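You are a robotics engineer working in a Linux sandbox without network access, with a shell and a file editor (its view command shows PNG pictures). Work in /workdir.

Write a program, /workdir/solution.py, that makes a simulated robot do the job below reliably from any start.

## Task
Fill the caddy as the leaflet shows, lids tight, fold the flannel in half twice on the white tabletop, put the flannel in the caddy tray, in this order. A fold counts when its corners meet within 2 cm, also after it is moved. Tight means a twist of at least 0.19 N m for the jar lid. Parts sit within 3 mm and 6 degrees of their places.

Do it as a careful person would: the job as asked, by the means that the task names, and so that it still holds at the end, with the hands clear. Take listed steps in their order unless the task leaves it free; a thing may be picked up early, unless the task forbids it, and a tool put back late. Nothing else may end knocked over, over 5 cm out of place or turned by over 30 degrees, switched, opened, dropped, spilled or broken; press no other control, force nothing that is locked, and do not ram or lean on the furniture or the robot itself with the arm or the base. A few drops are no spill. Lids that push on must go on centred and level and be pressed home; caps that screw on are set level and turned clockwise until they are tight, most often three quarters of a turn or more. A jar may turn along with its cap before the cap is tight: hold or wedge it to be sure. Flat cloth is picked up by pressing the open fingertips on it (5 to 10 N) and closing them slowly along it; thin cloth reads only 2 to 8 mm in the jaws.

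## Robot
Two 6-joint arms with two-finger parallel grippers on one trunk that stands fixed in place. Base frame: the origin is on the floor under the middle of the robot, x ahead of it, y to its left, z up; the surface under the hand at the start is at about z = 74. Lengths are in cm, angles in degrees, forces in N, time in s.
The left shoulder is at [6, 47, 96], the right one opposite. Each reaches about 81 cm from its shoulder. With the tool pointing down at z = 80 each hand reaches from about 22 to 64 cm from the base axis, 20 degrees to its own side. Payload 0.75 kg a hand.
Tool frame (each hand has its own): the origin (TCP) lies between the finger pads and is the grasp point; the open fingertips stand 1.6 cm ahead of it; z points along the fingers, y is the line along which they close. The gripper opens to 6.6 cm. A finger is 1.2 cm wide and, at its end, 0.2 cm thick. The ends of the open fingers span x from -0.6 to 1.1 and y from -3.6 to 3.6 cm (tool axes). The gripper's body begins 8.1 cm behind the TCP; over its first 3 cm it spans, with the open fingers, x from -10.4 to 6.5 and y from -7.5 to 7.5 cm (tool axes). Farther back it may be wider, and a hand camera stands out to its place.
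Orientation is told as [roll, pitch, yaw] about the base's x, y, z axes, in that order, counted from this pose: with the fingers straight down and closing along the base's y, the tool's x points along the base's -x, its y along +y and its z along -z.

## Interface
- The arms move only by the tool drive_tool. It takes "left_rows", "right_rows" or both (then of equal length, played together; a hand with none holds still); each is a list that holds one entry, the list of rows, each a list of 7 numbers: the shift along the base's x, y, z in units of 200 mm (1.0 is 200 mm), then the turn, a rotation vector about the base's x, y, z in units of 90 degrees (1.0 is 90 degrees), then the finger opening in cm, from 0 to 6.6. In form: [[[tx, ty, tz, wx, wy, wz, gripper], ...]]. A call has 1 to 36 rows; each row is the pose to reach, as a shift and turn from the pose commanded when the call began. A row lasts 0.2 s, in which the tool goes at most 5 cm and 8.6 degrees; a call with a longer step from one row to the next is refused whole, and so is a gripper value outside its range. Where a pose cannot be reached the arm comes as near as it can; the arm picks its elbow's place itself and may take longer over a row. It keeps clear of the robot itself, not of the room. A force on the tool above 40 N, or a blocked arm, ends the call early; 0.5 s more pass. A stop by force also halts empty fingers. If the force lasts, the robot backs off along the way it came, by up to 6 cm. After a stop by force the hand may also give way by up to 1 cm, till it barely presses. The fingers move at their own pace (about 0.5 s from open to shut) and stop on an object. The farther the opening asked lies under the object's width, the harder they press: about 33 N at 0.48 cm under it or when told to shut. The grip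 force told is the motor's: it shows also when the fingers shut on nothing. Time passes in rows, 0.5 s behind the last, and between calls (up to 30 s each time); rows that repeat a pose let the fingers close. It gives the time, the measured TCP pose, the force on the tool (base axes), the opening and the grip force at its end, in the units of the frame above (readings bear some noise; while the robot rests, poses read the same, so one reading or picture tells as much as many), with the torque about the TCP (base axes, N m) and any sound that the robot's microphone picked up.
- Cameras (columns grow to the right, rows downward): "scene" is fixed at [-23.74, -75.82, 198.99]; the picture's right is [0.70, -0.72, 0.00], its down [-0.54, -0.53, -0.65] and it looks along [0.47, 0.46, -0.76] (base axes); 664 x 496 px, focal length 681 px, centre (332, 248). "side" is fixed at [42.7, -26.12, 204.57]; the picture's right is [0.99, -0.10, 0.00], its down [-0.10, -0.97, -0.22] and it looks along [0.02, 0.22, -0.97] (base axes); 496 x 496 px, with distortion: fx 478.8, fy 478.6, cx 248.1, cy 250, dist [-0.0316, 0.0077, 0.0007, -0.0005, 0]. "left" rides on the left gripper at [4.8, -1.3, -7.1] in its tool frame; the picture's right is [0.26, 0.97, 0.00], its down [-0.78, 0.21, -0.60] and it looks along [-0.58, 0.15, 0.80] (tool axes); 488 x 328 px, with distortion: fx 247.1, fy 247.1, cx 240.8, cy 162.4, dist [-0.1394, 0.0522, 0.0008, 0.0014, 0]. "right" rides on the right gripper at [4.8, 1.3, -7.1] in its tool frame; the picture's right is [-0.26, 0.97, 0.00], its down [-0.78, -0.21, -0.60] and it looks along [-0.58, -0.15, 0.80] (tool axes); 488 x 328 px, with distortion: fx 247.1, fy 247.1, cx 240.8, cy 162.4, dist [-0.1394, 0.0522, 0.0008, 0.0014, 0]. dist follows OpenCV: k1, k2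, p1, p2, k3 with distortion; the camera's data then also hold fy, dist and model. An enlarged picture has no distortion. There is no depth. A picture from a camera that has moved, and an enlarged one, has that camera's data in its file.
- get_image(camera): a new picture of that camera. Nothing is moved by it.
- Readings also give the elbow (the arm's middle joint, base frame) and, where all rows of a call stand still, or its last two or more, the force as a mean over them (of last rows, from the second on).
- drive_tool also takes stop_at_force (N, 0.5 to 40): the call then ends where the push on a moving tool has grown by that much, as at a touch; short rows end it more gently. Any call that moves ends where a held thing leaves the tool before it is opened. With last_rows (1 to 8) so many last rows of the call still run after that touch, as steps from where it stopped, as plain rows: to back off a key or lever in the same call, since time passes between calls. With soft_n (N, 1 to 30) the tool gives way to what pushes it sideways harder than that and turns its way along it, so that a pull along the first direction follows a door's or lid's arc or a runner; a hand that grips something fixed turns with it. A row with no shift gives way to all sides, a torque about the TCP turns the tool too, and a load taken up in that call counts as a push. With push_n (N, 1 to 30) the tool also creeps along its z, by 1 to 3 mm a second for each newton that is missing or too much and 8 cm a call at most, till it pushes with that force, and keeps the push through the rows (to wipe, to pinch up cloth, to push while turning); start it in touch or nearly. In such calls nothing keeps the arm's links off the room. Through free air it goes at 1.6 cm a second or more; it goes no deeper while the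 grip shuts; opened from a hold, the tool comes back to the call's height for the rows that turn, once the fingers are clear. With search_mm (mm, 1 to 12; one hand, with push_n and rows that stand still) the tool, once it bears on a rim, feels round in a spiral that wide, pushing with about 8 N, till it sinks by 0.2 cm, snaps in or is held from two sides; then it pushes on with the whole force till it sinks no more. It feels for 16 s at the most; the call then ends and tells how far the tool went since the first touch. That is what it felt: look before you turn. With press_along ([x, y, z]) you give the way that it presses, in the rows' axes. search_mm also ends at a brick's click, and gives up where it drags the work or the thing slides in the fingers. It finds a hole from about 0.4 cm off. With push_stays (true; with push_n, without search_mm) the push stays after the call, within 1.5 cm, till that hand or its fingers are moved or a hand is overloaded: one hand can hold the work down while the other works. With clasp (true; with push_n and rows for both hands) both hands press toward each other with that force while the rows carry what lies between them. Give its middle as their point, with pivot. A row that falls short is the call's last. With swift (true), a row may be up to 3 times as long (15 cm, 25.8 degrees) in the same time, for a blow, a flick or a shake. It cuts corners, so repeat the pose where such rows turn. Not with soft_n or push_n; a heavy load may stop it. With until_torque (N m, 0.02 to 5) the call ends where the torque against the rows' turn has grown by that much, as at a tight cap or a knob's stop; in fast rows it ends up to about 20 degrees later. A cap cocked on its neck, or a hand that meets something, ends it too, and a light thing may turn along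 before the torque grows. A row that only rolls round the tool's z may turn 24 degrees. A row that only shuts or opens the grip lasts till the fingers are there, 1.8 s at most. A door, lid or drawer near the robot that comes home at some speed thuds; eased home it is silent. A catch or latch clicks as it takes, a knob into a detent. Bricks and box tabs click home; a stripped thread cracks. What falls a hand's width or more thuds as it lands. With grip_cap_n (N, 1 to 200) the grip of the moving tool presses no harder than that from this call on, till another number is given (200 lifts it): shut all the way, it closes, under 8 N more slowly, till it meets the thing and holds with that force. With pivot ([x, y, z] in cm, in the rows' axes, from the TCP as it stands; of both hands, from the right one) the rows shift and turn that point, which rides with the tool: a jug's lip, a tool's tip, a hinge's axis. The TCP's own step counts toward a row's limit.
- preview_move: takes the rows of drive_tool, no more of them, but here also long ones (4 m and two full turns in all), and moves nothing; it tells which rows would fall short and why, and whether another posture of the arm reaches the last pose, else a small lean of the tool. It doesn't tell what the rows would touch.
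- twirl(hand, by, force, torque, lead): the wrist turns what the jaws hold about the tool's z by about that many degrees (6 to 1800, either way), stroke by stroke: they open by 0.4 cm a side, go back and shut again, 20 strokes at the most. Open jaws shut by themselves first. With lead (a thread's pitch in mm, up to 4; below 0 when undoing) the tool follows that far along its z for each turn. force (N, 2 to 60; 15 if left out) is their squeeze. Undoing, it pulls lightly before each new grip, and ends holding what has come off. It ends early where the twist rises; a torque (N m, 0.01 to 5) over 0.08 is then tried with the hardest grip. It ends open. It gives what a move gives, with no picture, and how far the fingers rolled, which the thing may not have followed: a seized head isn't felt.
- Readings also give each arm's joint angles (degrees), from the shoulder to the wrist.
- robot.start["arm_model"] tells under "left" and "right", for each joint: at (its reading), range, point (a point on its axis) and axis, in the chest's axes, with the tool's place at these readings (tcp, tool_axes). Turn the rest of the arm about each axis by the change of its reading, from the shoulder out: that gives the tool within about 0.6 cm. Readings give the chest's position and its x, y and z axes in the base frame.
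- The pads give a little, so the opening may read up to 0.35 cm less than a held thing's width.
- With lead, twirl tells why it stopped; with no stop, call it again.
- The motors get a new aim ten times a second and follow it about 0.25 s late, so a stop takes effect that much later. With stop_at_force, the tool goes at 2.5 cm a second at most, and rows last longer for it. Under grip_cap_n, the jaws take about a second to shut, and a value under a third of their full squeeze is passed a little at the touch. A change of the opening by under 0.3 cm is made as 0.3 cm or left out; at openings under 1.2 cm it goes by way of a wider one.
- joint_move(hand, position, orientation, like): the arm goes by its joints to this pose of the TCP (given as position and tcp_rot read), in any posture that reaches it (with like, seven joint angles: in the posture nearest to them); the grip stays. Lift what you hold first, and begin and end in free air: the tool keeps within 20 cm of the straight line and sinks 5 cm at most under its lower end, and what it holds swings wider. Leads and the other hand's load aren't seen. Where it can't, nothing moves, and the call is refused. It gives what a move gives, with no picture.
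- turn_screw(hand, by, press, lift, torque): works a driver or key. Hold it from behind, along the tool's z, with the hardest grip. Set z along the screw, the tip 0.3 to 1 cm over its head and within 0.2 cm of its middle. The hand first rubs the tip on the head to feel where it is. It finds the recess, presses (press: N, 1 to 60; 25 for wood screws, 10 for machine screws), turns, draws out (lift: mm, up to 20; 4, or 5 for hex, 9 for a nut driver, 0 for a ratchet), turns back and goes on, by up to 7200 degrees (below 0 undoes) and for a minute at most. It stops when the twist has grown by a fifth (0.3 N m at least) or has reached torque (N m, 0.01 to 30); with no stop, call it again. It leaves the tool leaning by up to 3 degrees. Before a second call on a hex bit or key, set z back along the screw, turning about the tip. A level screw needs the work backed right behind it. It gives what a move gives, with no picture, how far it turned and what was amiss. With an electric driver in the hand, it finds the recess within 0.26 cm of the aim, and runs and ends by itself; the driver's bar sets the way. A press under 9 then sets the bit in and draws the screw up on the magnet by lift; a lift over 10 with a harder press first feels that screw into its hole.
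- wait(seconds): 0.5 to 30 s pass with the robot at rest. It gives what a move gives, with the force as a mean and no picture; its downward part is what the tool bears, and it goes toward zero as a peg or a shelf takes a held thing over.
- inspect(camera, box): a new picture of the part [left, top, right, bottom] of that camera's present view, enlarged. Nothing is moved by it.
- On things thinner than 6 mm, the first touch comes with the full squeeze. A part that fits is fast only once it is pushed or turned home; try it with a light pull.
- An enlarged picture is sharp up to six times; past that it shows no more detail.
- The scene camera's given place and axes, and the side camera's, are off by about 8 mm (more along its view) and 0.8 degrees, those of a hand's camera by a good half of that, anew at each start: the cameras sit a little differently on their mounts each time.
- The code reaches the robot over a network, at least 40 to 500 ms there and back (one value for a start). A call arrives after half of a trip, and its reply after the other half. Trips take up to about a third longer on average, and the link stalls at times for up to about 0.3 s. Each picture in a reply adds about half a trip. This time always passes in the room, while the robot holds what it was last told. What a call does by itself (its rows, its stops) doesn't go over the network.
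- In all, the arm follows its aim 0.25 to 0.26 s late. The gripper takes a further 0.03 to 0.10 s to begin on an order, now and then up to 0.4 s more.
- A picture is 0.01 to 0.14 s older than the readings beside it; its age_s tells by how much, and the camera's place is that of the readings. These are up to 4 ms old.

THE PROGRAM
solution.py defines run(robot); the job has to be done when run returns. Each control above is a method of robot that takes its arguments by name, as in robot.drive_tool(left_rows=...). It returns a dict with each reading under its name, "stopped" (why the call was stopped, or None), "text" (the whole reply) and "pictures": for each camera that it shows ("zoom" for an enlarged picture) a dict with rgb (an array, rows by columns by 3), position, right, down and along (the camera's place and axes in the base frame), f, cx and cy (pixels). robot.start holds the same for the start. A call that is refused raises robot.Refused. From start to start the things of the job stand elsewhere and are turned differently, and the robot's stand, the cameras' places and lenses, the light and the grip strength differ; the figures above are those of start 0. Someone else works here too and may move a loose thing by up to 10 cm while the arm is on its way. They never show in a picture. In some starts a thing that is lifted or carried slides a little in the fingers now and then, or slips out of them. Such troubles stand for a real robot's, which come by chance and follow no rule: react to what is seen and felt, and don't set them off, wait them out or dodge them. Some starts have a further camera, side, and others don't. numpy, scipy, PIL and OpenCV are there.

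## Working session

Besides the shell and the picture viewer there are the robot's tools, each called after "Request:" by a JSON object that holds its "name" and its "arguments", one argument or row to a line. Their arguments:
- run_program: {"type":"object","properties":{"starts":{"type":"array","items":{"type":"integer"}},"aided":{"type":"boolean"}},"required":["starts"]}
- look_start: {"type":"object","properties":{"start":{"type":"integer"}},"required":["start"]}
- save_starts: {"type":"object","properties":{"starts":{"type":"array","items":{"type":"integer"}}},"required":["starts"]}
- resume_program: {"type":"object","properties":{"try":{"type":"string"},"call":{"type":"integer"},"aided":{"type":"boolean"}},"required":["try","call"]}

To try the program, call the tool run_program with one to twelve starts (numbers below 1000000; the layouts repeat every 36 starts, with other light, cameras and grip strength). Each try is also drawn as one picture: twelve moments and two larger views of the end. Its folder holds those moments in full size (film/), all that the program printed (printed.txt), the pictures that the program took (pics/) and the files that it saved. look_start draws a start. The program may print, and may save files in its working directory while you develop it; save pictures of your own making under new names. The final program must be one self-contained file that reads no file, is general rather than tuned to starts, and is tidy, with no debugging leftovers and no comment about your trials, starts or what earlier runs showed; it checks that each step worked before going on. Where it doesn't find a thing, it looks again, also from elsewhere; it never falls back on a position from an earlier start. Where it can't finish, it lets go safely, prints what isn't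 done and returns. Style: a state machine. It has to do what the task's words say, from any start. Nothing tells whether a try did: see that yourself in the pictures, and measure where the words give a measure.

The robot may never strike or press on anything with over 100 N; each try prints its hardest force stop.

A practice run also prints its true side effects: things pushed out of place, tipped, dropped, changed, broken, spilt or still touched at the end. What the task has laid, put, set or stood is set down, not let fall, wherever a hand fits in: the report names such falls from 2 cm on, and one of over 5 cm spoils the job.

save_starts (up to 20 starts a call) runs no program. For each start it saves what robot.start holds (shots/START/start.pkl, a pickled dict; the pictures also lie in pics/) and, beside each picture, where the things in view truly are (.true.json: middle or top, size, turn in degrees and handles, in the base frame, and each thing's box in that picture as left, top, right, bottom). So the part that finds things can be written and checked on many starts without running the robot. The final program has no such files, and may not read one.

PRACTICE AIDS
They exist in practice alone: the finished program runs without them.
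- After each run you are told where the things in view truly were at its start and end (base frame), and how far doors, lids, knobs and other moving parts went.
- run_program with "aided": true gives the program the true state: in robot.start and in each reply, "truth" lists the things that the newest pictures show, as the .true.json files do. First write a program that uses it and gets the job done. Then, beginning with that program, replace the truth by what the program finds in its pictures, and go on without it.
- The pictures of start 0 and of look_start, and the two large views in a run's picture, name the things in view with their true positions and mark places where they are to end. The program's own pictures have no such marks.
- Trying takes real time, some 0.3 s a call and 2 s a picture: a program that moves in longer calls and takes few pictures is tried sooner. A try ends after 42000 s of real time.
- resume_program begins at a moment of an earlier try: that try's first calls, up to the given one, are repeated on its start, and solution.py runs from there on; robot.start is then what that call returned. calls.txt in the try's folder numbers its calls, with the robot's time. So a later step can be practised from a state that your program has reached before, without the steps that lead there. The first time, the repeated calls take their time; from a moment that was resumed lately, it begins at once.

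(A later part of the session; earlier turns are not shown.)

```bash
cd /workdir && cat src/40_eyes.py src/50_bench.py src/55_scout.py
```

```text
# ---------------------------------------------------------------- cameras and calibration

# Sections of a finger from its tip backward: z, lowest and highest x, thickness along y (tool axes).
FINGER = np.array([(1.6, -0.6, 0.62, 0.25), (-3.2, -1.0, 1.65, 2.4), (-4.3, -1.5, 2.2, 3.4), (-6.4, -1.5, 2.2, 4.2)])


def finger_points(width):
    """Corners of the fingers' convex pieces, in the tool frame."""
    return [np.array([(x, side * (width / 2 + y), z) for z, low, high, thick in FINGER[k:k + 2]
                      for x in (low, high) for y in (0, thick)])
            for side in (-1, 1) for k in range(len(FINGER) - 1)]


Sighting = namedtuple("Sighting", "camera q relative weight")


class Eyes:
    """Takes pictures, and keeps arms, cameras and caddy in one common frame."""

    ARM_SPREAD = np.array([1.2, 0.5, 0.5, 2.5, 2.5, 2.5, 0.35, 0.35, 0.4, 0.35, 0.35, 0.35])

    def __init__(self, rig):
        self.rig = rig
        pictures = rig.robot.start["pictures"]
        self.arms = {arm.side: arm for arm in rig.arms}
        self.lenses = {name: View(picture, given_pose(picture), np.ones(3)) for name, picture in pictures.items()}
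        self.white = {name: white_of(picture["rgb"]) for name, picture in pictures.items()}
        self.fixed = {name: given_pose(pictures[name]) for name in pictures if name not in self.arms}
        self.errors = np.zeros(24)
        self.sightings = []
        self.caddy = None

    def camera_pose(self, camera):
        arm = self.arms.get(camera)
        return arm.pose @ arm.mount if arm else self.fixed[camera]

    def look(self, camera, at=None, radius=0.0):
        """A new picture; given a point and a radius, enlarged to show that ball."""
        box = None if at is None else self.box(camera, at, radius)
        if box:
            picture = self.rig.robot.inspect(camera=camera, box=box)["pictures"]["zoom"]
        else:
            picture = self.rig.robot.get_image(camera=camera)["pictures"][camera]
        arm = self.arms.get(camera)
        if arm:
            arm.q = arm.kin.backward(given_pose(picture) @ inverse(arm.given_mount))
        view = View(picture, self.camera_pose(camera), self.white[camera])
        if arm:
            for finger in finger_points(arm.width):
                view.hide(carry(arm.pose, finger))
        return view

    def box(self, camera, at, radius):
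        lens = self.lenses[camera]
        local = carry(inverse(self.camera_pose(camera)), at)
        half = max(lens.focal[0] * radius / max(local[2], 1.0), lens.size[1] / 12)
        if half > 0.45 * lens.size[1]:
            return None
        middle = np.clip(lens.image_of(local), half, lens.size - half)
        return [int(v) for v in (*(middle - half), *(middle + half))]

    def note(self, arm, view, fit):
        """Keep what a hand's picture of the caddy tells about the arm."""
        noise = np.linalg.inv(fit.information + 1e-2 * np.eye(6)) + np.diag([0.02] * 3 + [0.04] * 3) ** 2
        self.sightings.append(Sighting(arm.side, arm.q.copy(), inverse(view.pose) @ fit.pose,
                                       np.linalg.cholesky(np.linalg.inv(noise)).T))

    def residuals(self, values):
        result = []
        for seen in self.sightings:
            arm = self.arms[seen.camera]
            errors = values[:12] if arm is self.rig.left else values[12:24]
            camera = arm.kin.forward(seen.q + np.radians(errors[:6])) @ arm.given_mount @ nudge(errors[6:])
            off = inverse(camera @ seen.relative) @ table_pose(*values[24:])
            result.append(seen.weight @ np.append(off[:3, 3], np.degrees(cv2.Rodrigues(off[:3, :3])[0])))
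        return np.array(result)

    def adjust(self):
        """Fit joint zeros, camera mounts and the caddy's stand to all sightings; returns the worst misfit."""
        first = np.concatenate([self.errors, table_values(self.caddy)])
        middle = np.where(np.arange(len(first)) < 24, 0.0, first)
        spread = np.concatenate([self.ARM_SPREAD, self.ARM_SPREAD, [3.0, 3.0, 6.0]])

        def cost(values):
            off = self.residuals(values)
            off = off / (1 + (length(off)[:, None] / 4) ** 2) ** 0.25
            return np.append(off, (values - middle) / spread)

        values = least_squares(cost, first, x_scale=spread, max_nfev=12).x
        self.errors, self.caddy = values[:24], table_pose(*values[24:])
        for arm, errors in zip(self.rig.arms, self.errors.reshape(2, 12)):
            arm.zero, arm.mount = np.radians(errors[:6]), arm.given_mount @ nudge(errors[6:])
        return length(self.residuals(values)).max()


def aim_camera(arm, rotation, target, distance, ahead=0.25):
    """The hand's pose at which its camera sees the target ahead of the fingertips."""
    sight = rotation @ arm.mount[:3, :3] @ unit(np.array([0.0, -ahead, 1.0]))
    return frame(rotation, target - distance * sight - rotation @ arm.mount[:3, 3])


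def calibration_poses(arm, caddy, count):
    """Poses that show the caddy to the hand's camera and differ as much as can be."""
    target, poses = carry(caddy, [0.0, -3.0, 2.0]), []
    outward = arm.bearing(target)
    near = arm.side == "right"
    for yaw in np.radians(np.arange(-100, 101, 20)) + outward:
        for lean in np.radians([0, 15, 30] if near else [0, 15, 30, 45]):
            for way in np.radians([-120, -60, 0, 60, 120] if lean else [0]) + outward:
                for distance in (22, 28, 36) if near else (30, 40, 50, 60):
                    pose = aim_camera(arm, hand_rotation(yaw, lean, way), target, distance)
                    x, y, z = pose[:3, 3] - TABLE_Z * UP
                    q = arm.joints_for(pose)
                    if (arm.reaches(pose, 40) and 15 < z < 32 and 20 < x < 44 + 0.3 * z and abs(q[3]) < 0.8
                            and abs(q[5]) < 2.2 and pose[2, 0] > -0.2):
                        poses.append((q * [0.5, 1, 1, 2, 2, 1], pose))
    joints = np.array([q for q, _ in poses])
    chosen = [int(length(joints - joints.mean(0)).argmin())]
    while len(chosen) < count:
        chosen.append(int(length(joints[:, None] - joints[chosen]).min(1).argmax()))
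    return [poses[k][1] for k in chosen[:1] + sorted(chosen[1:], key=lambda k: joints[k, 5])]
# ---------------------------------------------------------------- what stands where

# Where each part's foot belongs, in the caddy's frame.
SEATS = {part: np.array([*HOLES[hole][:2], HOLE_FLOOR + rise]) for part, hole, rise in (
    (JAR, "jar", 0.0), (SIEVE, "jar", 0.4), (LID, "jar", 4.5), (BOTTLE, "bottle", 0.0),
    (CAP, "bottle", 7.7), (LOUPE, "loupe", 0.0), (BRUSH, "brush", 0.0))}

# The gripper's body and its camera as boxes (tool axes): lowest x, highest x, half width, front z.
HAND_BOXES = ((-10.4, 6.5, 7.5, -8.1), (2.5, 6.8, 3.7, -6.0))
HAND_CORNERS = np.array([(x, side * y, z) for x, y, z in ((-10.4, 4, -8.1), (6.8, 4, -6), (-3, 7.5, -8.1),
                                                         (3, 7.5, -8.1), (0, 4, 1.6)) for side in (-1, 1)])
PLATFORM_EDGE, PLATFORM_TOP = 17.5, 84.0


def hand_gap(points, width):
    """How far the hand, open that wide, stays from points given in its own frame."""
    x, y, z = points[:, 0], np.abs(points[:, 1]), points[:, 2]
    low, high, thick = (np.interp(-z, -FINGER[:, 0], FINGER[:, k]) for k in (1, 2, 3))
    boxes = ((low, high, width / 2 + thick, FINGER[0, 0]), *HAND_BOXES)
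    return min(np.max([a - x, x - b, y - half, z - front], axis=0).min(initial=9.0) for a, b, half, front in boxes)


class Bench:
    """The parts' places, and a map of where the tabletop is bare or covered by the flannel."""

    STEP = 0.4

    def __init__(self, eyes):
        self.eyes = eyes
        self.loose = {}
        self.seated = []
        self.grid = table_grid(self.STEP)
        self.bare = np.zeros(self.grid.shape[:2], bool)
        self.cloth = np.zeros(self.grid.shape[:2], bool)
        self.sharpness = np.zeros(self.grid.shape[:2])
        self.far = np.array([58.0, 62.0])

    def seat(self, part):
        return carry(self.eyes.caddy, SEATS[part])

    def standing(self, but=()):
        """Each known part with the place of its foot."""
        places = {**self.loose, **{part: self.seat(part) for part in self.seated}}
        return {part: place for part, place in places.items() if part not in but}

    def hide_parts(self, view, but=()):
        for part, place in self.standing(but).items():
            view.hide(part.outline + place)

    def obstacles(self, but=(), caddy=True):
        rim = with_height(rectangle(CADDY_HALF, 30)[0], CADDY_TOP if caddy else -9.0)
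        return np.vstack([carry(self.eyes.caddy, rim)]
                         + [part.skin + place for part, place in self.standing(but).items()])

    def room_gap(self, pose):
        """How far the hand stays inside the space above the things, and clear of the robot's platform."""
        x, y, z = carry(pose, HAND_CORNERS).T
        return min((self.far[0] + 0.3 * (z - TABLE_Z) - x).min() + 1.0, (self.far[1] - y).min() + 1.0,
                   np.maximum(x - PLATFORM_EDGE, z - PLATFORM_TOP).min())

    def chart(self, view):
        """Enter what a picture shows of the tabletop, where it shows it best."""
        uv = view.project(self.grid)
        sight = self.grid - view.eye
        sharpness = ((sample(view.clear, uv) > 0.99) * (unit(sight) @ view.pose[:3, 2] > 0.6)
                     * np.abs(sight[..., 2]) / length(sight) ** 2)
        better = sharpness > self.sharpness
        self.bare[better] = sample(view.material("table"), uv)[better] > 0.5
        self.cloth[better] = sample(view.material("purple"), uv)[better] > 0.5
        self.sharpness[better] = sharpness[better]

    def detect(self, view, part):
        """The best fit of a loose, upright part anywhere in the picture, or None."""
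        fits = []
        for place in [p for p in colour_blobs(view, part)
                      if self.may_stand_at(p) and angle_between(view.eye - p, UP) < 52][:5]:
            fit = fit_standing(view, part, at_height(place, TABLE_Z), 1.0 + part.top / 5)
            if convinces(fit, part) and self.may_stand_at(fit.pose[:3, 3]):
                fits.append(fit)
        return max(fits, key=merit, default=None)

    def may_stand_at(self, place):
        in_caddy = np.all(np.abs(carry(inverse(self.eyes.caddy), place)[:2]) < CADDY_HALF)
        return 18.0 < place[0] < 72.0 and -45.0 < place[1] < 68.0 and not in_caddy

    def put(self, part, place):
        self.loose[part] = at_height(place, TABLE_Z)
        self.far = np.maximum(self.far, place[:2] + [part.radius + 2.0, 8.0])

    def free_spots(self, part):
        """Places where the part could stand within both hands' reach, the handiest first."""
        size = 2 * math.ceil((part.radius + 0.6) / self.STEP) + 1
        disc = cv2.getStructuringElement(cv2.MORPH_ELLIPSE, (size, size))
        bare = cv2.morphologyEx(self.bare.astype(np.uint8), cv2.MORPH_CLOSE, np.ones((3, 3), np.uint8))
        on_bare, on_top = (cv2.erode(mask, disc)[::3, ::3] > 0 for mask in (bare, bare | self.cloth))
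        spots = self.grid[::3, ::3]
        reach = np.max([length((spots - arm.kin.shoulder)[..., :2]) for arm in self.eyes.rig.arms], axis=0)
        cost = np.maximum(reach, 54.0) + 0.05 * reach + 12.0 * ~on_bare + np.maximum(26.0 - spots[..., 0], 0)
        for other, place in self.standing([part]).items():
            cost += 3.0 * np.maximum(5.0 + other.radius + part.radius / 2 - length((spots - place)[..., :2]), 0)
        off_caddy = (np.abs(carry(inverse(self.eyes.caddy), spots)[..., :2]) - CADDY_HALF).max(-1)
        usable = on_top & (reach < 64.0) & (off_caddy > part.radius + 2.5)
        return spots[usable][np.argsort(cost[usable])]
# ---------------------------------------------------------------- looking for things

class Scout:
    """Moves the cameras about to calibrate the arms and to find caddy and parts."""

    TRAVEL_Z = TABLE_Z + 14.5

    def __init__(self, rig, eyes, bench):
        self.rig, self.eyes, self.bench = rig, eyes, bench

    def travel(self, arm, goal, level=TRAVEL_Z, grip=None, pace=4.0):
        """Go to a pose, passing over the things with the TCP no lower than that level."""
        ends = [shifted(pose, max(level - pose[2, 3], 0) * UP) for pose in (arm.pose, goal)]
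        goals = ends[:1] * bool(arm.place[2] < level - 0.5) + ends[1:] + [goal] * bool(goal[2, 3] < level)
        self.rig.move(arm, *goals, pace=pace, grip=grip)

    def park(self, arm):
        """Take a hand out of the other one's way."""
        place = np.array([30.0, 42.0, 102.0] if arm is self.rig.left else [28.0, -50.0, 102.0])
        if length(arm.place - place) > 3 and arm.place[1] * np.sign(place[1]) < 32:
            self.travel(arm, frame(hand_rotation(arm.bearing(place)), place), pace=4.5)

    def hover(self, arm, x, y, height):
        """Bring the camera as near above a point of the table as the arm gets; False if it cannot."""
        yaw = math.radians(-15 if arm is self.rig.left else 15)
        target = np.array([x, y, TABLE_Z])
        for lean in np.radians([0, 10, 20, 30, 40]):
            pose = aim_camera(arm, hand_rotation(yaw, lean, arm.bearing(target)), target, height + 8.0, 0.36)
            if arm.reaches(pose, 36) and self.bench.room_gap(pose) > 0:
                if abs(y) < 25 or y * arm.kin.shoulder[1] < 0:
                    self.park(self.rig.other(arm))
                self.travel(arm, pose, pace=4.5)
                return True
        return False

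    def overlook(self, arm, x, y, height=28.0):
        return self.eyes.look(arm.side) if self.hover(arm, x, y, height) else None

    def update(self, view, best):
        """Enter the parts that the picture shows better than best ({part: merit}) tells."""
        for part in PARTS:
            fit = None if part in self.bench.seated else self.bench.detect(view, part)
            if fit and merit(fit) > best.get(part, 0):
                best[part] = merit(fit)
                self.bench.put(part, fit.pose[:3, 3])

    def survey(self, wanted=PARTS):
        """Look over the table until the wanted parts are found, and chart it anew."""
        left, right = self.rig.arms
        self.bench.sharpness[:] = 0
        best = {}
        lookouts = [(right, 27, -5), (right, 42, -5), (left, 27, 18), (left, 30, 42), (left, 41, 36), (left, 53, 33),
                    (left, 50, 50), (left, 36, 54), (left, 24, 34), (left, 48, 18), (left, 60, 42), (right, 28, -25),
                    (right, 54, -15)]
        for count, (arm, x, y) in enumerate(lookouts):
            if count >= 6 and all(part in best for part in wanted):
                break
            view = self.overlook(arm, x, y)
            if view:
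                self.bench.chart(view)
                self.update(view, best)
                dbg('survey', arm.side, x, y, {p.name: round(m, 1) for p, m in best.items()})  #dbg
        missing = [part.name for part in wanted if part not in best]
        if missing:
            raise Trouble("not found: " + ", ".join(missing))

    def locate(self, arm, part):
        """Look from above where the part was last seen; failing that, everywhere."""
        best = {}
        view = self.overlook(arm, *self.bench.loose[part][:2], 20.0) if part in self.bench.loose else None
        if view:
            self.update(view, best)
        if part not in best:
            self.survey([part])

    def caddy_view(self, view, doubt):
        """The fit of the caddy near its last known stand, or None."""
        self.bench.hide_parts(view)
        fit = sight_caddy(view, self.eyes.caddy, doubt)
        dbg('caddy_view', doubt, fit.support, fit.count, fit.values, fit.spread)  #dbg
        tilt = angle_between(fit.pose[:3, 2], UP)
        return fit if fit.support > 0.6 and fit.count > 35 and tilt < 3 + doubt else None

    def find_caddy(self, look=None):
        """Search for the caddy anywhere on the right hand's side of the table."""
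        arm, last = self.rig.right, self.eyes.caddy
        near = [] if last is None else [tuple(last[:2, 3])]
        for x, y in near + [(42, -28), (50, -22), (36, -36), (52, -36), (34, -18)]:
            if not self.hover(arm, x, y, 32.0):
                continue
            view = look() if look else self.eyes.look(arm.side)
            score, self.eyes.caddy = search_caddy(view)
            fit = self.caddy_view(view, 4.0)
            dbg('find_caddy', x, y, score, table_values(self.eyes.caddy))  #dbg
            if fit and fit.count > 90:
                self.eyes.caddy = table_pose(*table_values(fit.pose))
                return
            self.eyes.caddy = last
        raise Trouble("the caddy is not in sight")

    def calibrate(self):
        """Show the caddy to each hand's camera from many sides, and fit the arms to the pictures."""
        self.eyes.sightings = []
        self.find_caddy()
        for arm in (self.rig.right, self.rig.left):
            self.park(self.rig.other(arm))
            seen, misfit = 0, 0.0
            for pose in calibration_poses(arm, self.eyes.caddy, 8):
                self.rig.move(arm, pose, pace=4.5)
                view = self.eyes.look(arm.side, carry(self.eyes.caddy, 2 * UP), 26.0 if seen < 2 else 21.0)
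                fit = sight_caddy(view, self.eyes.caddy, 9.0 if seen < 2 else 5.0)
                if fit.support > 0.6 and fit.count > 60:
                    self.eyes.note(arm, view, fit)
                    seen, misfit = seen + 1, self.eyes.adjust()
                dbg('calib', arm.side, arm.place, fit.support, fit.count, misfit, table_values(self.eyes.caddy))  #dbg
            if seen < 6 or misfit > 6:
                raise Trouble("the pictures of the caddy do not agree")
```

```bash
cd /workdir && cat src/60_handling.py src/62_fitting.py src/90_job.py
```

```text
# ---------------------------------------------------------------- handling the parts

PAD = np.array([0.0, 0.0, 0.9])
Plan = namedtuple("Plan", "score lean pick_yaw place_yaw")

# What a part is set into or onto, and the height of that rim above the part's seat.
HOSTS = {SIEVE: (JAR, 5.2), LID: (JAR, 1.1), CAP: (BOTTLE, 1.3)}


def grasp_pose(part, foot, yaw, lean):
    """The hand's pose for holding an upright part; lean tips the hand about its closing axis."""
    rotation = hand_rotation(yaw, lean)
    return frame(rotation, foot + (part.hold + 0.7 + 0.5 * math.sin(lean)) * UP - rotation @ PAD)


def opening_for(part, room):
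    return min(Arm.OPEN, part.width + 2 * room)


class Handler:
    """Picks parts up and sets them down on the table."""

    def __init__(self, rig, eyes, bench, scout):
        self.rig, self.eyes, self.bench, self.scout = rig, eyes, bench, scout
        self.held = None
        self.way_back = None
        self.on_top = None

    def best_yaw(self, arm, part, foot, lean, obstacles):
        """The score and yaw of the hand's freest approach to a part that stands there."""
        options = [(-9.0, 0.0)]
        for turned in np.radians(np.arange(-150, 151, 15)):
            yaw = arm.bearing(foot) + turned
            pose = grasp_pose(part, foot, yaw, lean)
            if arm.reaches(pose, 28) and arm.reaches(shifted(pose, 11 * UP), 15):
                gap = min(hand_gap(carry(inverse(pose), obstacles), opening_for(part, 0.8)),
                          self.bench.room_gap(pose), 1.8)
                options.append((gap - 0.15 * abs(turned) - 1.5 * lean, yaw))
        return max(options)

    def around_seat(self, part):
        return self.bench.obstacles([part, SIEVE, *HOSTS.get(part, ())[:1]], False)

    def plan(self, arm, part, source, target=None):
        """The best way for a hand to take the part from source to a spot on the table or to its seat."""
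        around = self.bench.obstacles([part])
        there = around if target is not None else self.around_seat(part)
        plans = []
        for lean in np.radians([0] if part in (SIEVE, LID) and target is None else [0, 12, 24]):
            scores, yaws = zip(self.best_yaw(arm, part, source, lean, around),
                               self.best_yaw(arm, part, self.bench.seat(part) if target is None else target, lean, there))
            plans.append(Plan(min(scores), lean, *yaws))
            if min(scores) > 1.2:
                break
        return max(plans)

    def staging(self, part):
        """A spot where the left hand can leave the part for the right one, and the left hand's plan."""
        options = []
        for spot in self.bench.free_spots(part)[:60:3]:
            plan = self.plan(self.rig.left, part, self.bench.loose[part], spot)
            options.append((min(plan.score, self.plan(self.rig.right, part, spot).score), -len(options), spot, plan))
            if options[-1][0] > 0.9:
                break
        if not options or max(options)[0] < -0.3:
            raise Trouble(f"no way to hand the {part.name} over")
        return max(options)[2:]

    def pick(self, arm, part, plan):
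        """Take the part, after a close look has shown where exactly it stands."""
        rig, foot = self.rig, self.bench.loose[part]
        above = (part.top - part.hold + 2.0) * UP
        self.scout.park(rig.other(arm))
        self.scout.travel(arm, shifted(grasp_pose(part, foot, plan.pick_yaw, plan.lean), above), grip=Arm.OPEN)
        view = self.eyes.look(arm.side, foot + part.top / 2 * UP, part.radius + part.top / 4 + 1.5)
        fit = fit_standing(view, part, foot, 1.2, 0.4)
        dbg('pick', arm.side, part.name, np.array(plan), 'fit', fit.pose[:3, 3] - foot, fit.support, fit.count)  #dbg
        show('pick', view, part, fit.pose)  #dbg
        if not convinces(fit, part):
            raise Trouble(f"the {part.name} is not where it was")
        foot = fit.pose[:3, 3]
        self.bench.put(part, foot)
        goal = grasp_pose(part, foot, plan.pick_yaw, plan.lean)
        rig.move(arm, shifted(goal, above - 0.8 * UP), pace=1.0, grip=opening_for(part, 0.8))
        rig.move(arm, shifted(goal, 0.5 * UP), pace=1.3)
        miss = rig.settle(arm, goal, PAD[2], 0.1, 3)
        rig.set_grip(arm, part.width - 0.3, 4)
        rig.set_grip(arm, 0.0)
        dbg('gripped', arm.width, miss, arm.place - goal[:3, 3])  #dbg
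        if abs(arm.width - part.width + 0.15) > 0.45:
            raise Trouble(f"the {part.name} is not in the jaws")
        self.held = inverse(arm.pose) @ frame(None, foot)
        self.held[1, 3] = 0.0
        self.way_back = (arm, part, foot, plan._replace(place_yaw=plan.pick_yaw))
        del self.bench.loose[part]
        rig.move(arm, shifted(arm.pose, 2.5 * UP), pace=1.2)
        self.check_hold(arm, part, self.eyes.look(arm.side))

    def check_hold(self, arm, part, view):
        """Measure how the part sits in the fingers; it may have slid since the last look."""
        if arm.width < 0.3:
            raise Trouble(f"the {part.name} slipped out of the fingers")
        pad = arm.pose @ frame(None, PAD)

        def refit(pose, reaches):
            return fit_model([view], part.edges, lambda v: pad @ nudge([*v, 0.0]) @ inverse(pad) @ pose,
                             [0.2, 0.08, 0.3, 0.7, 2.0], reaches)

        before = arm.pose @ self.held
        fit = refit(before, (14, 9, 6, 4, 3, 2))
        dbg('hold', part.name, arm.width, fit.values, fit.spread, fit.support, fit.count)  #dbg
        if fit.support < 0.75:
            slid = max((fit_model([view], part.edges, lambda v, s=slide: before @ frame(None, v - s * UP),
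                                  [0.04, 0.04, 0.2], (6, 4, 2)) for slide in np.arange(0, 2.5, 0.4)), key=merit)
            if before[2, 3] - slid.pose[2, 3] > 0.35:
                dbg('SLID', part.name, before[2, 3] - slid.pose[2, 3], merit(fit), merit(slid), merit(refit(slid.pose, (9, 6, 4, 3, 2))))  #dbg
                fit = max(fit, refit(slid.pose, (9, 6, 4, 3, 2)), key=merit)
        show('hold', view, part, fit.pose)  #dbg
        if fit.support > 0.4 and fit.count > 12:
            self.held = inverse(arm.pose) @ fit.pose
        elif abs(arm.width - part.width + 0.15) > 0.45:
            raise Trouble(f"the {part.name} has shifted in the fingers")

    def look_past(self, arm, part):
        """A picture in which the held part is measured and then ruled out."""
        view = self.eyes.look(arm.side)
        self.check_hold(arm, part, view)
        view.hide(carry(arm.pose @ self.held, part.outline), 3)
        return view

    def hand_for(self, foot, plan):
        """The hand's pose that stands the held part upright on that point."""
        rotation = hand_rotation(plan.place_yaw, plan.lean)
        tilt = swing(rotation @ self.held[:3, 2], UP)
        if length(tilt) > math.radians(1.5):
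            rotation = turn(tilt) @ rotation
        return frame(rotation, foot - rotation @ self.held[:3, 3])

    def bring(self, arm, foot, plan):
        """Carry the held part, clear of all others, until its foot is at that point."""
        goal = self.hand_for(foot, plan)
        self.scout.travel(arm, goal, goal[2, 3] - foot[2] + TABLE_Z + 12.0, pace=3.0)

    def let_go(self, arm, part, room):
        """Open the fingers a little and draw them straight up, off the part."""
        opening = opening_for(part, room)
        self.rig.follow({arm: [arm.q] * 4}, {arm: np.linspace(min(part.width + 0.1, opening), opening, 3)})
        self.held = None
        self.rig.move(arm, shifted(arm.pose, (part.top - part.hold + 2.5) * UP), pace=1.3)

    def set_down(self, arm, part, spot, plan):
        self.bring(arm, spot + 2.0 * UP, plan)
        self.check_hold(arm, part, self.eyes.look(arm.side))
        goal = self.hand_for(spot, plan)
        self.rig.move(arm, shifted(goal, 0.6 * UP), pace=0.8)
        above = self.rig.press(arm, shifted(goal, -0.2 * UP), 3.0, 0.3)
        dbg('set_down', above - 0.2, arm.force)  #dbg
        self.bench.put(part, carry(arm.pose, self.held[:3, 3]))
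        self.let_go(arm, part, 0.8)

    def put_back(self):
        """Stand a part that is still in the fingers where it was taken from."""
        if self.held is not None and self.way_back[0].width > 0.3:
            self.set_down(*self.way_back)
        self.held = None
class Fitter(Handler):
    """Seats the parts in the caddy, with the right hand."""

    TIGHT = 0.22
    ROLL = 24.0
    NUDGES = 0.14 * np.array([(0, 0), (0, 0), (1, 0), (-1, 0), (0, 1), (0, -1)])

    def approach(self, arm, part, plan):
        """Carry the part over its seat, wherever the caddy now stands; returns the plan that suits."""
        for _ in range(3):
            self.bring(arm, at_height(self.bench.seat(part), TABLE_Z + 13.0 + 2.0 * (part is CAP)), plan)
            fit = self.scout.caddy_view(self.look_past(arm, part), 4.0)
            if fit:
                dbg('high', carry(fit.pose, SEATS[part]) - self.bench.seat(part), np.degrees(turn_of(fit.pose[:3, :3] @ self.eyes.caddy[:3, :3].T)))  #dbg
                self.eyes.caddy = table_pose(*table_values(fit.pose))
                return plan
            self.scout.find_caddy(lambda: self.look_past(arm, part))
            score, yaw = self.best_yaw(arm, part, self.bench.seat(part), plan.lean, self.around_seat(part))
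            if score < 0:
                raise Trouble(f"the {part.name}'s seat cannot be reached with this grip")
            plan = plan._replace(place_yaw=yaw)
        raise Trouble("the caddy is not where it was")

    def refit_caddy(self, view, part):
        """The caddy's pose as a close picture shows it around the part's seat."""
        self.bench.hide_parts(view)
        about = frame(None, self.bench.seat(part))
        fit = fit_model([view], caddy_edges, lambda v: about @ nudge(v) @ inverse(about) @ self.eyes.caddy,
                        [0.2, 0.2, 0.12, 0.3, 0.3, 0.3], (8, 6, 4, 3, 2))
        dbg('low', fit.values, fit.spread, fit.support, fit.count)  #dbg
        show('caddy', view, None, fit.pose)  #dbg
        if fit.support < 0.5:
            raise Trouble("the caddy is not where it was")
        return fit.pose

    def enter(self, arm, part, plan):
        """Lower the part past the rim of its seat; returns the hand's pose for the seated part."""
        rig, rim = self.rig, HOSTS.get(part, (None, CADDY_TOP - HOLE_FLOOR))[1]
        for nudged in self.NUDGES:
            rig.move(arm, self.hand_for(self.bench.seat(part) + (rim + 2.2) * UP, plan), pace=2.0)
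            seat = carry(self.refit_caddy(self.look_past(arm, part), part), SEATS[part])
            goal = self.hand_for(seat + rot_z(plan.place_yaw)[:, :2] @ nudged, plan)
            rig.move(arm, shifted(goal, (rim + 0.9) * UP), pace=1.2)
            miss = rig.settle(arm, shifted(goal, (rim + 0.4) * UP), self.held[2, 3])
            above = rig.press(arm, shifted(goal, (rim - 0.8) * UP), 0.0, 0.35)
            dbg('enter', part.name, miss, above, carry(arm.pose, self.held[:3, 3]) - seat, arm.force)  #dbg
            if above < 0.5:
                return goal
            rig.move(arm, shifted(arm.pose, 1.2 * UP), pace=0.8)
        raise Trouble(f"the {part.name} does not go into its seat")

    def insert(self, arm, part, plan):
        """Take the held part to its seat and leave it there, a lid or cap tight."""
        goal = self.enter(arm, part, self.approach(arm, part, plan))
        if part is LID:
            self.catch_thread(arm, goal)
        else:
            rise, force = {SIEVE: (0.4, 0.0), CAP: (-0.2, 12.0)}.get(part, (-0.2, 4.0))
            above = self.rig.press(arm, shifted(goal, rise * UP), force, 0.7) + rise
            dbg('down', above, arm.place - goal[:3, 3], arm.force)  #dbg
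            if above > 0.9:
                raise Trouble(f"the {part.name} is stuck on its way down")
        top = carry(goal, self.held[:3, 3]) + part.top * UP
        self.let_go(arm, part, 0.22 if part is SIEVE else 0.6)
        self.bench.seated.append(part)
        self.on_top = frame(goal[:3, :3], top - goal[:3, :3] @ TIP)

    def bear(self, arm, pose, push, wanted, roll=0.0):
        """Bear down in line with the pose, rolling the wrist; returns the push that comes nearer the wanted force."""
        q = arm.joints_for(frame(pose[:3, :3], at_height(pose[:3, 3], arm.place[2])))
        command = np.append(arm.pressing(q + arm.slack(q)[0], push)[:5], arm.q[5])
        stop = self.rig.play({arm: [command + step * np.eye(6)[5] for step in np.radians(np.linspace(0, roll, 4)[1:])]})
        dbg('bear', push, roll, 'tau', -arm.moment @ arm.pose[:3, 2], arm.force, arm.place - pose[:3, 3], (stop or '')[:40], spin(self.rig.robot))  #dbg
        if stop:
            raise Trouble(stop)
        return float(np.clip(push + 0.5 * (wanted - arm.force[2]), wanted, 1.7 * wanted + 4.0))

    def catch_thread(self, arm, seated):
        push = 22.0
        for _ in range(min(6, int((165 - math.degrees(arm.q[5])) / self.ROLL))):
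            push = self.bear(arm, seated, push, 15.0, self.ROLL)

    def tighten_lid(self):
        """Turn the lid clockwise under the fingertips, whose push holds the jar until the lid is tight."""
        rig, arm, twists = self.rig, self.rig.right, []
        begin = arm.pose_at(np.append(arm.joints_for(self.on_top)[:5], math.radians(-160)))
        for _ in range(5):
            self.scout.travel(arm, shifted(begin, 1.5 * UP), begin[2, 3] + 1.5, grip=4.2)
            rig.settle(arm, shifted(begin, 1.0 * UP), TIP[2], 0.08, 3)
            rig.press(arm, begin, 10.0)
            push, tight = 38.0, False
            while arm.q[5] < math.radians(140) and not tight:
                push = self.bear(arm, begin, push, 29.0, self.ROLL)
                twists.append(-arm.moment @ arm.pose[:3, 2])
                tight = len(twists) * self.ROLL > 560 and np.mean(twists[-5:]) > self.TIGHT
            rig.move(arm, shifted(arm.pose, (3.0 if tight else 1.2) * UP), pace=1.0)
            if tight:
                return
        raise Trouble("the lid does not get tight")

    def press_cap(self):
        """Press the cap home with the shut fingertips."""
        rig, arm = self.rig, self.rig.right
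        self.scout.travel(arm, shifted(self.on_top, 1.5 * UP), self.on_top[2, 3] + 1.5, grip=0.0, pace=1.5)
        rig.settle(arm, shifted(self.on_top, 0.8 * UP), TIP[2], 0.1, 3)
        rig.press(arm, shifted(self.on_top, -0.2 * UP), 12.0)
        push = 28.0
        for _ in range(8):
            push = self.bear(arm, self.on_top, push, 35.0)
            if arm.force[2] > 31.0:
                return rig.move(arm, shifted(self.on_top, 3.0 * UP), pace=1.0)
        raise Trouble("the cap could not be pressed firmly")

    def is_seated(self, part):
        """Look, from just above it, whether the part sits where it belongs."""
        arm, seat = self.rig.right, self.bench.seat(part)
        if arm.grip < Arm.OPEN:
            self.rig.set_grip(arm, Arm.OPEN)
        view = self.eyes.look(arm.side)
        hidden = 3.4 if part is SIEVE else CADDY_TOP - SEATS[part][2]
        fit = fit_model([view], lambda *seen: part.edges(*seen, hidden), lambda v: frame(None, seat) @ nudge([*v, 0.0]),
                        [0.3, 0.3, 0.4, 2.0, 2.0], (10, 6, 4, 3, 2))
        show('done', view, part, fit.pose)  #dbg
        off = fit.pose[:3, 3] - carry(self.refit_caddy(view, part), SEATS[part])
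        dbg('seated', part.name, off, fit.values[3:], fit.spread, fit.support, fit.count)  #dbg
        return (fit.support > 0.4 and length(off[:2]) < 0.4 and length(fit.values[3:]) < 5.0
                and off[2] < (0.25 if part in (LID, CAP) else 0.45))
# ---------------------------------------------------------------- the job

class Job:
    """The state machine: each state does one step, checks it and returns the next state."""

    TRIES = 4

    def __init__(self, robot):
        self.robot = robot
        self.rig = Rig(robot)
        self.eyes = Eyes(self.rig)
        self.bench = Bench(self.eyes)
        self.scout = Scout(self.rig, self.eyes, self.bench)
        self.fitter = Fitter(self.rig, self.eyes, self.bench, self.scout)
        self.calibrated = False
        self.to_do = list(PARTS)
        self.troubles = 0

    def run(self):
        state = self.choose
        while state:
            try:
                state = state()
            except (Trouble, self.robot.Refused) as trouble:
                print(f"{state.__name__}: {trouble}")
                report_trouble(self, state, trouble)  #dbg
                self.troubles += 1
                state = self.recover if self.troubles < self.TRIES else self.give_up

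    def choose(self):
        if not self.calibrated:
            return self.calibrate
        if not self.to_do:
            return self.finish
        part = self.to_do[0]
        if part in self.bench.seated:
            return self.secure
        if part not in self.bench.loose:
            return self.survey
        in_reach = self.fitter.plan(self.rig.right, part, self.bench.loose[part]).score > 0.7
        return self.seat if in_reach else self.hand_over

    def calibrate(self):
        self.scout.calibrate()
        self.calibrated, self.troubles = True, 0
        return self.choose

    def survey(self):
        self.scout.survey([part for part in self.to_do if part not in self.bench.loose])
        return self.choose

    def hand_over(self):
        """The left hand stands the next part where the right one can take it."""
        arm, part = self.rig.left, self.to_do[0]
        self.scout.locate(arm, part)
        spot, plan = self.fitter.staging(part)
        self.fitter.pick(arm, part, plan)
        self.fitter.set_down(arm, part, spot, plan)
        return self.seat

    def seat(self):
        arm, part = self.rig.right, self.to_do[0]
        self.scout.locate(arm, part)
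        plan = self.fitter.plan(arm, part, self.bench.loose[part])
        if plan.score < -0.3:
            raise Trouble(f"the right hand cannot take the {part.name} to its seat")
        self.fitter.pick(arm, part, plan)
        self.fitter.insert(arm, part, plan)
        return self.secure

    def secure(self):
        """Tighten the part if it is a lid or cap, and see that it sits right."""
        part = self.to_do[0]
        if part is LID:
            self.fitter.tighten_lid()
        elif part is CAP:
            self.fitter.press_cap()
        else:
            self.scout.travel(self.rig.right, shifted(self.fitter.on_top, 2.5 * UP), self.fitter.on_top[2, 3] + 2.0)
        if not self.fitter.is_seated(part):
            raise Trouble(f"the {part.name} does not sit right")
        tell(self.robot, self.eyes, NAME[part])  #dbg
        self.to_do.pop(0)
        self.troubles = 0
        return self.choose

    def recover(self):
        """Empty the hands and lift them; what was being handled has to be looked for anew."""
        self.fitter.put_back()
        self.lift_hands()
        if self.to_do:
            self.bench.loose.pop(self.to_do[0], None)
        return self.choose

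    def lift_hands(self):
        for arm in self.rig.arms:
            if arm.place[2] < Scout.TRAVEL_Z:
                self.rig.set_grip(arm, min(arm.width + 1.0, Arm.OPEN))
                self.rig.move(arm, shifted(arm.pose, (Scout.TRAVEL_Z - arm.place[2]) * UP), pace=1.5)

    def give_up(self):
        for step in (self.fitter.put_back, self.lift_hands):
            try:
                step()
            except (Trouble, self.robot.Refused) as trouble:
                print(f"while letting go: {trouble}")
        print("not done: " + ", ".join(part.name for part in self.to_do))

    def finish(self):
        self.lift_hands()
        print("done")


def run(robot):
    Job(robot).run()
```

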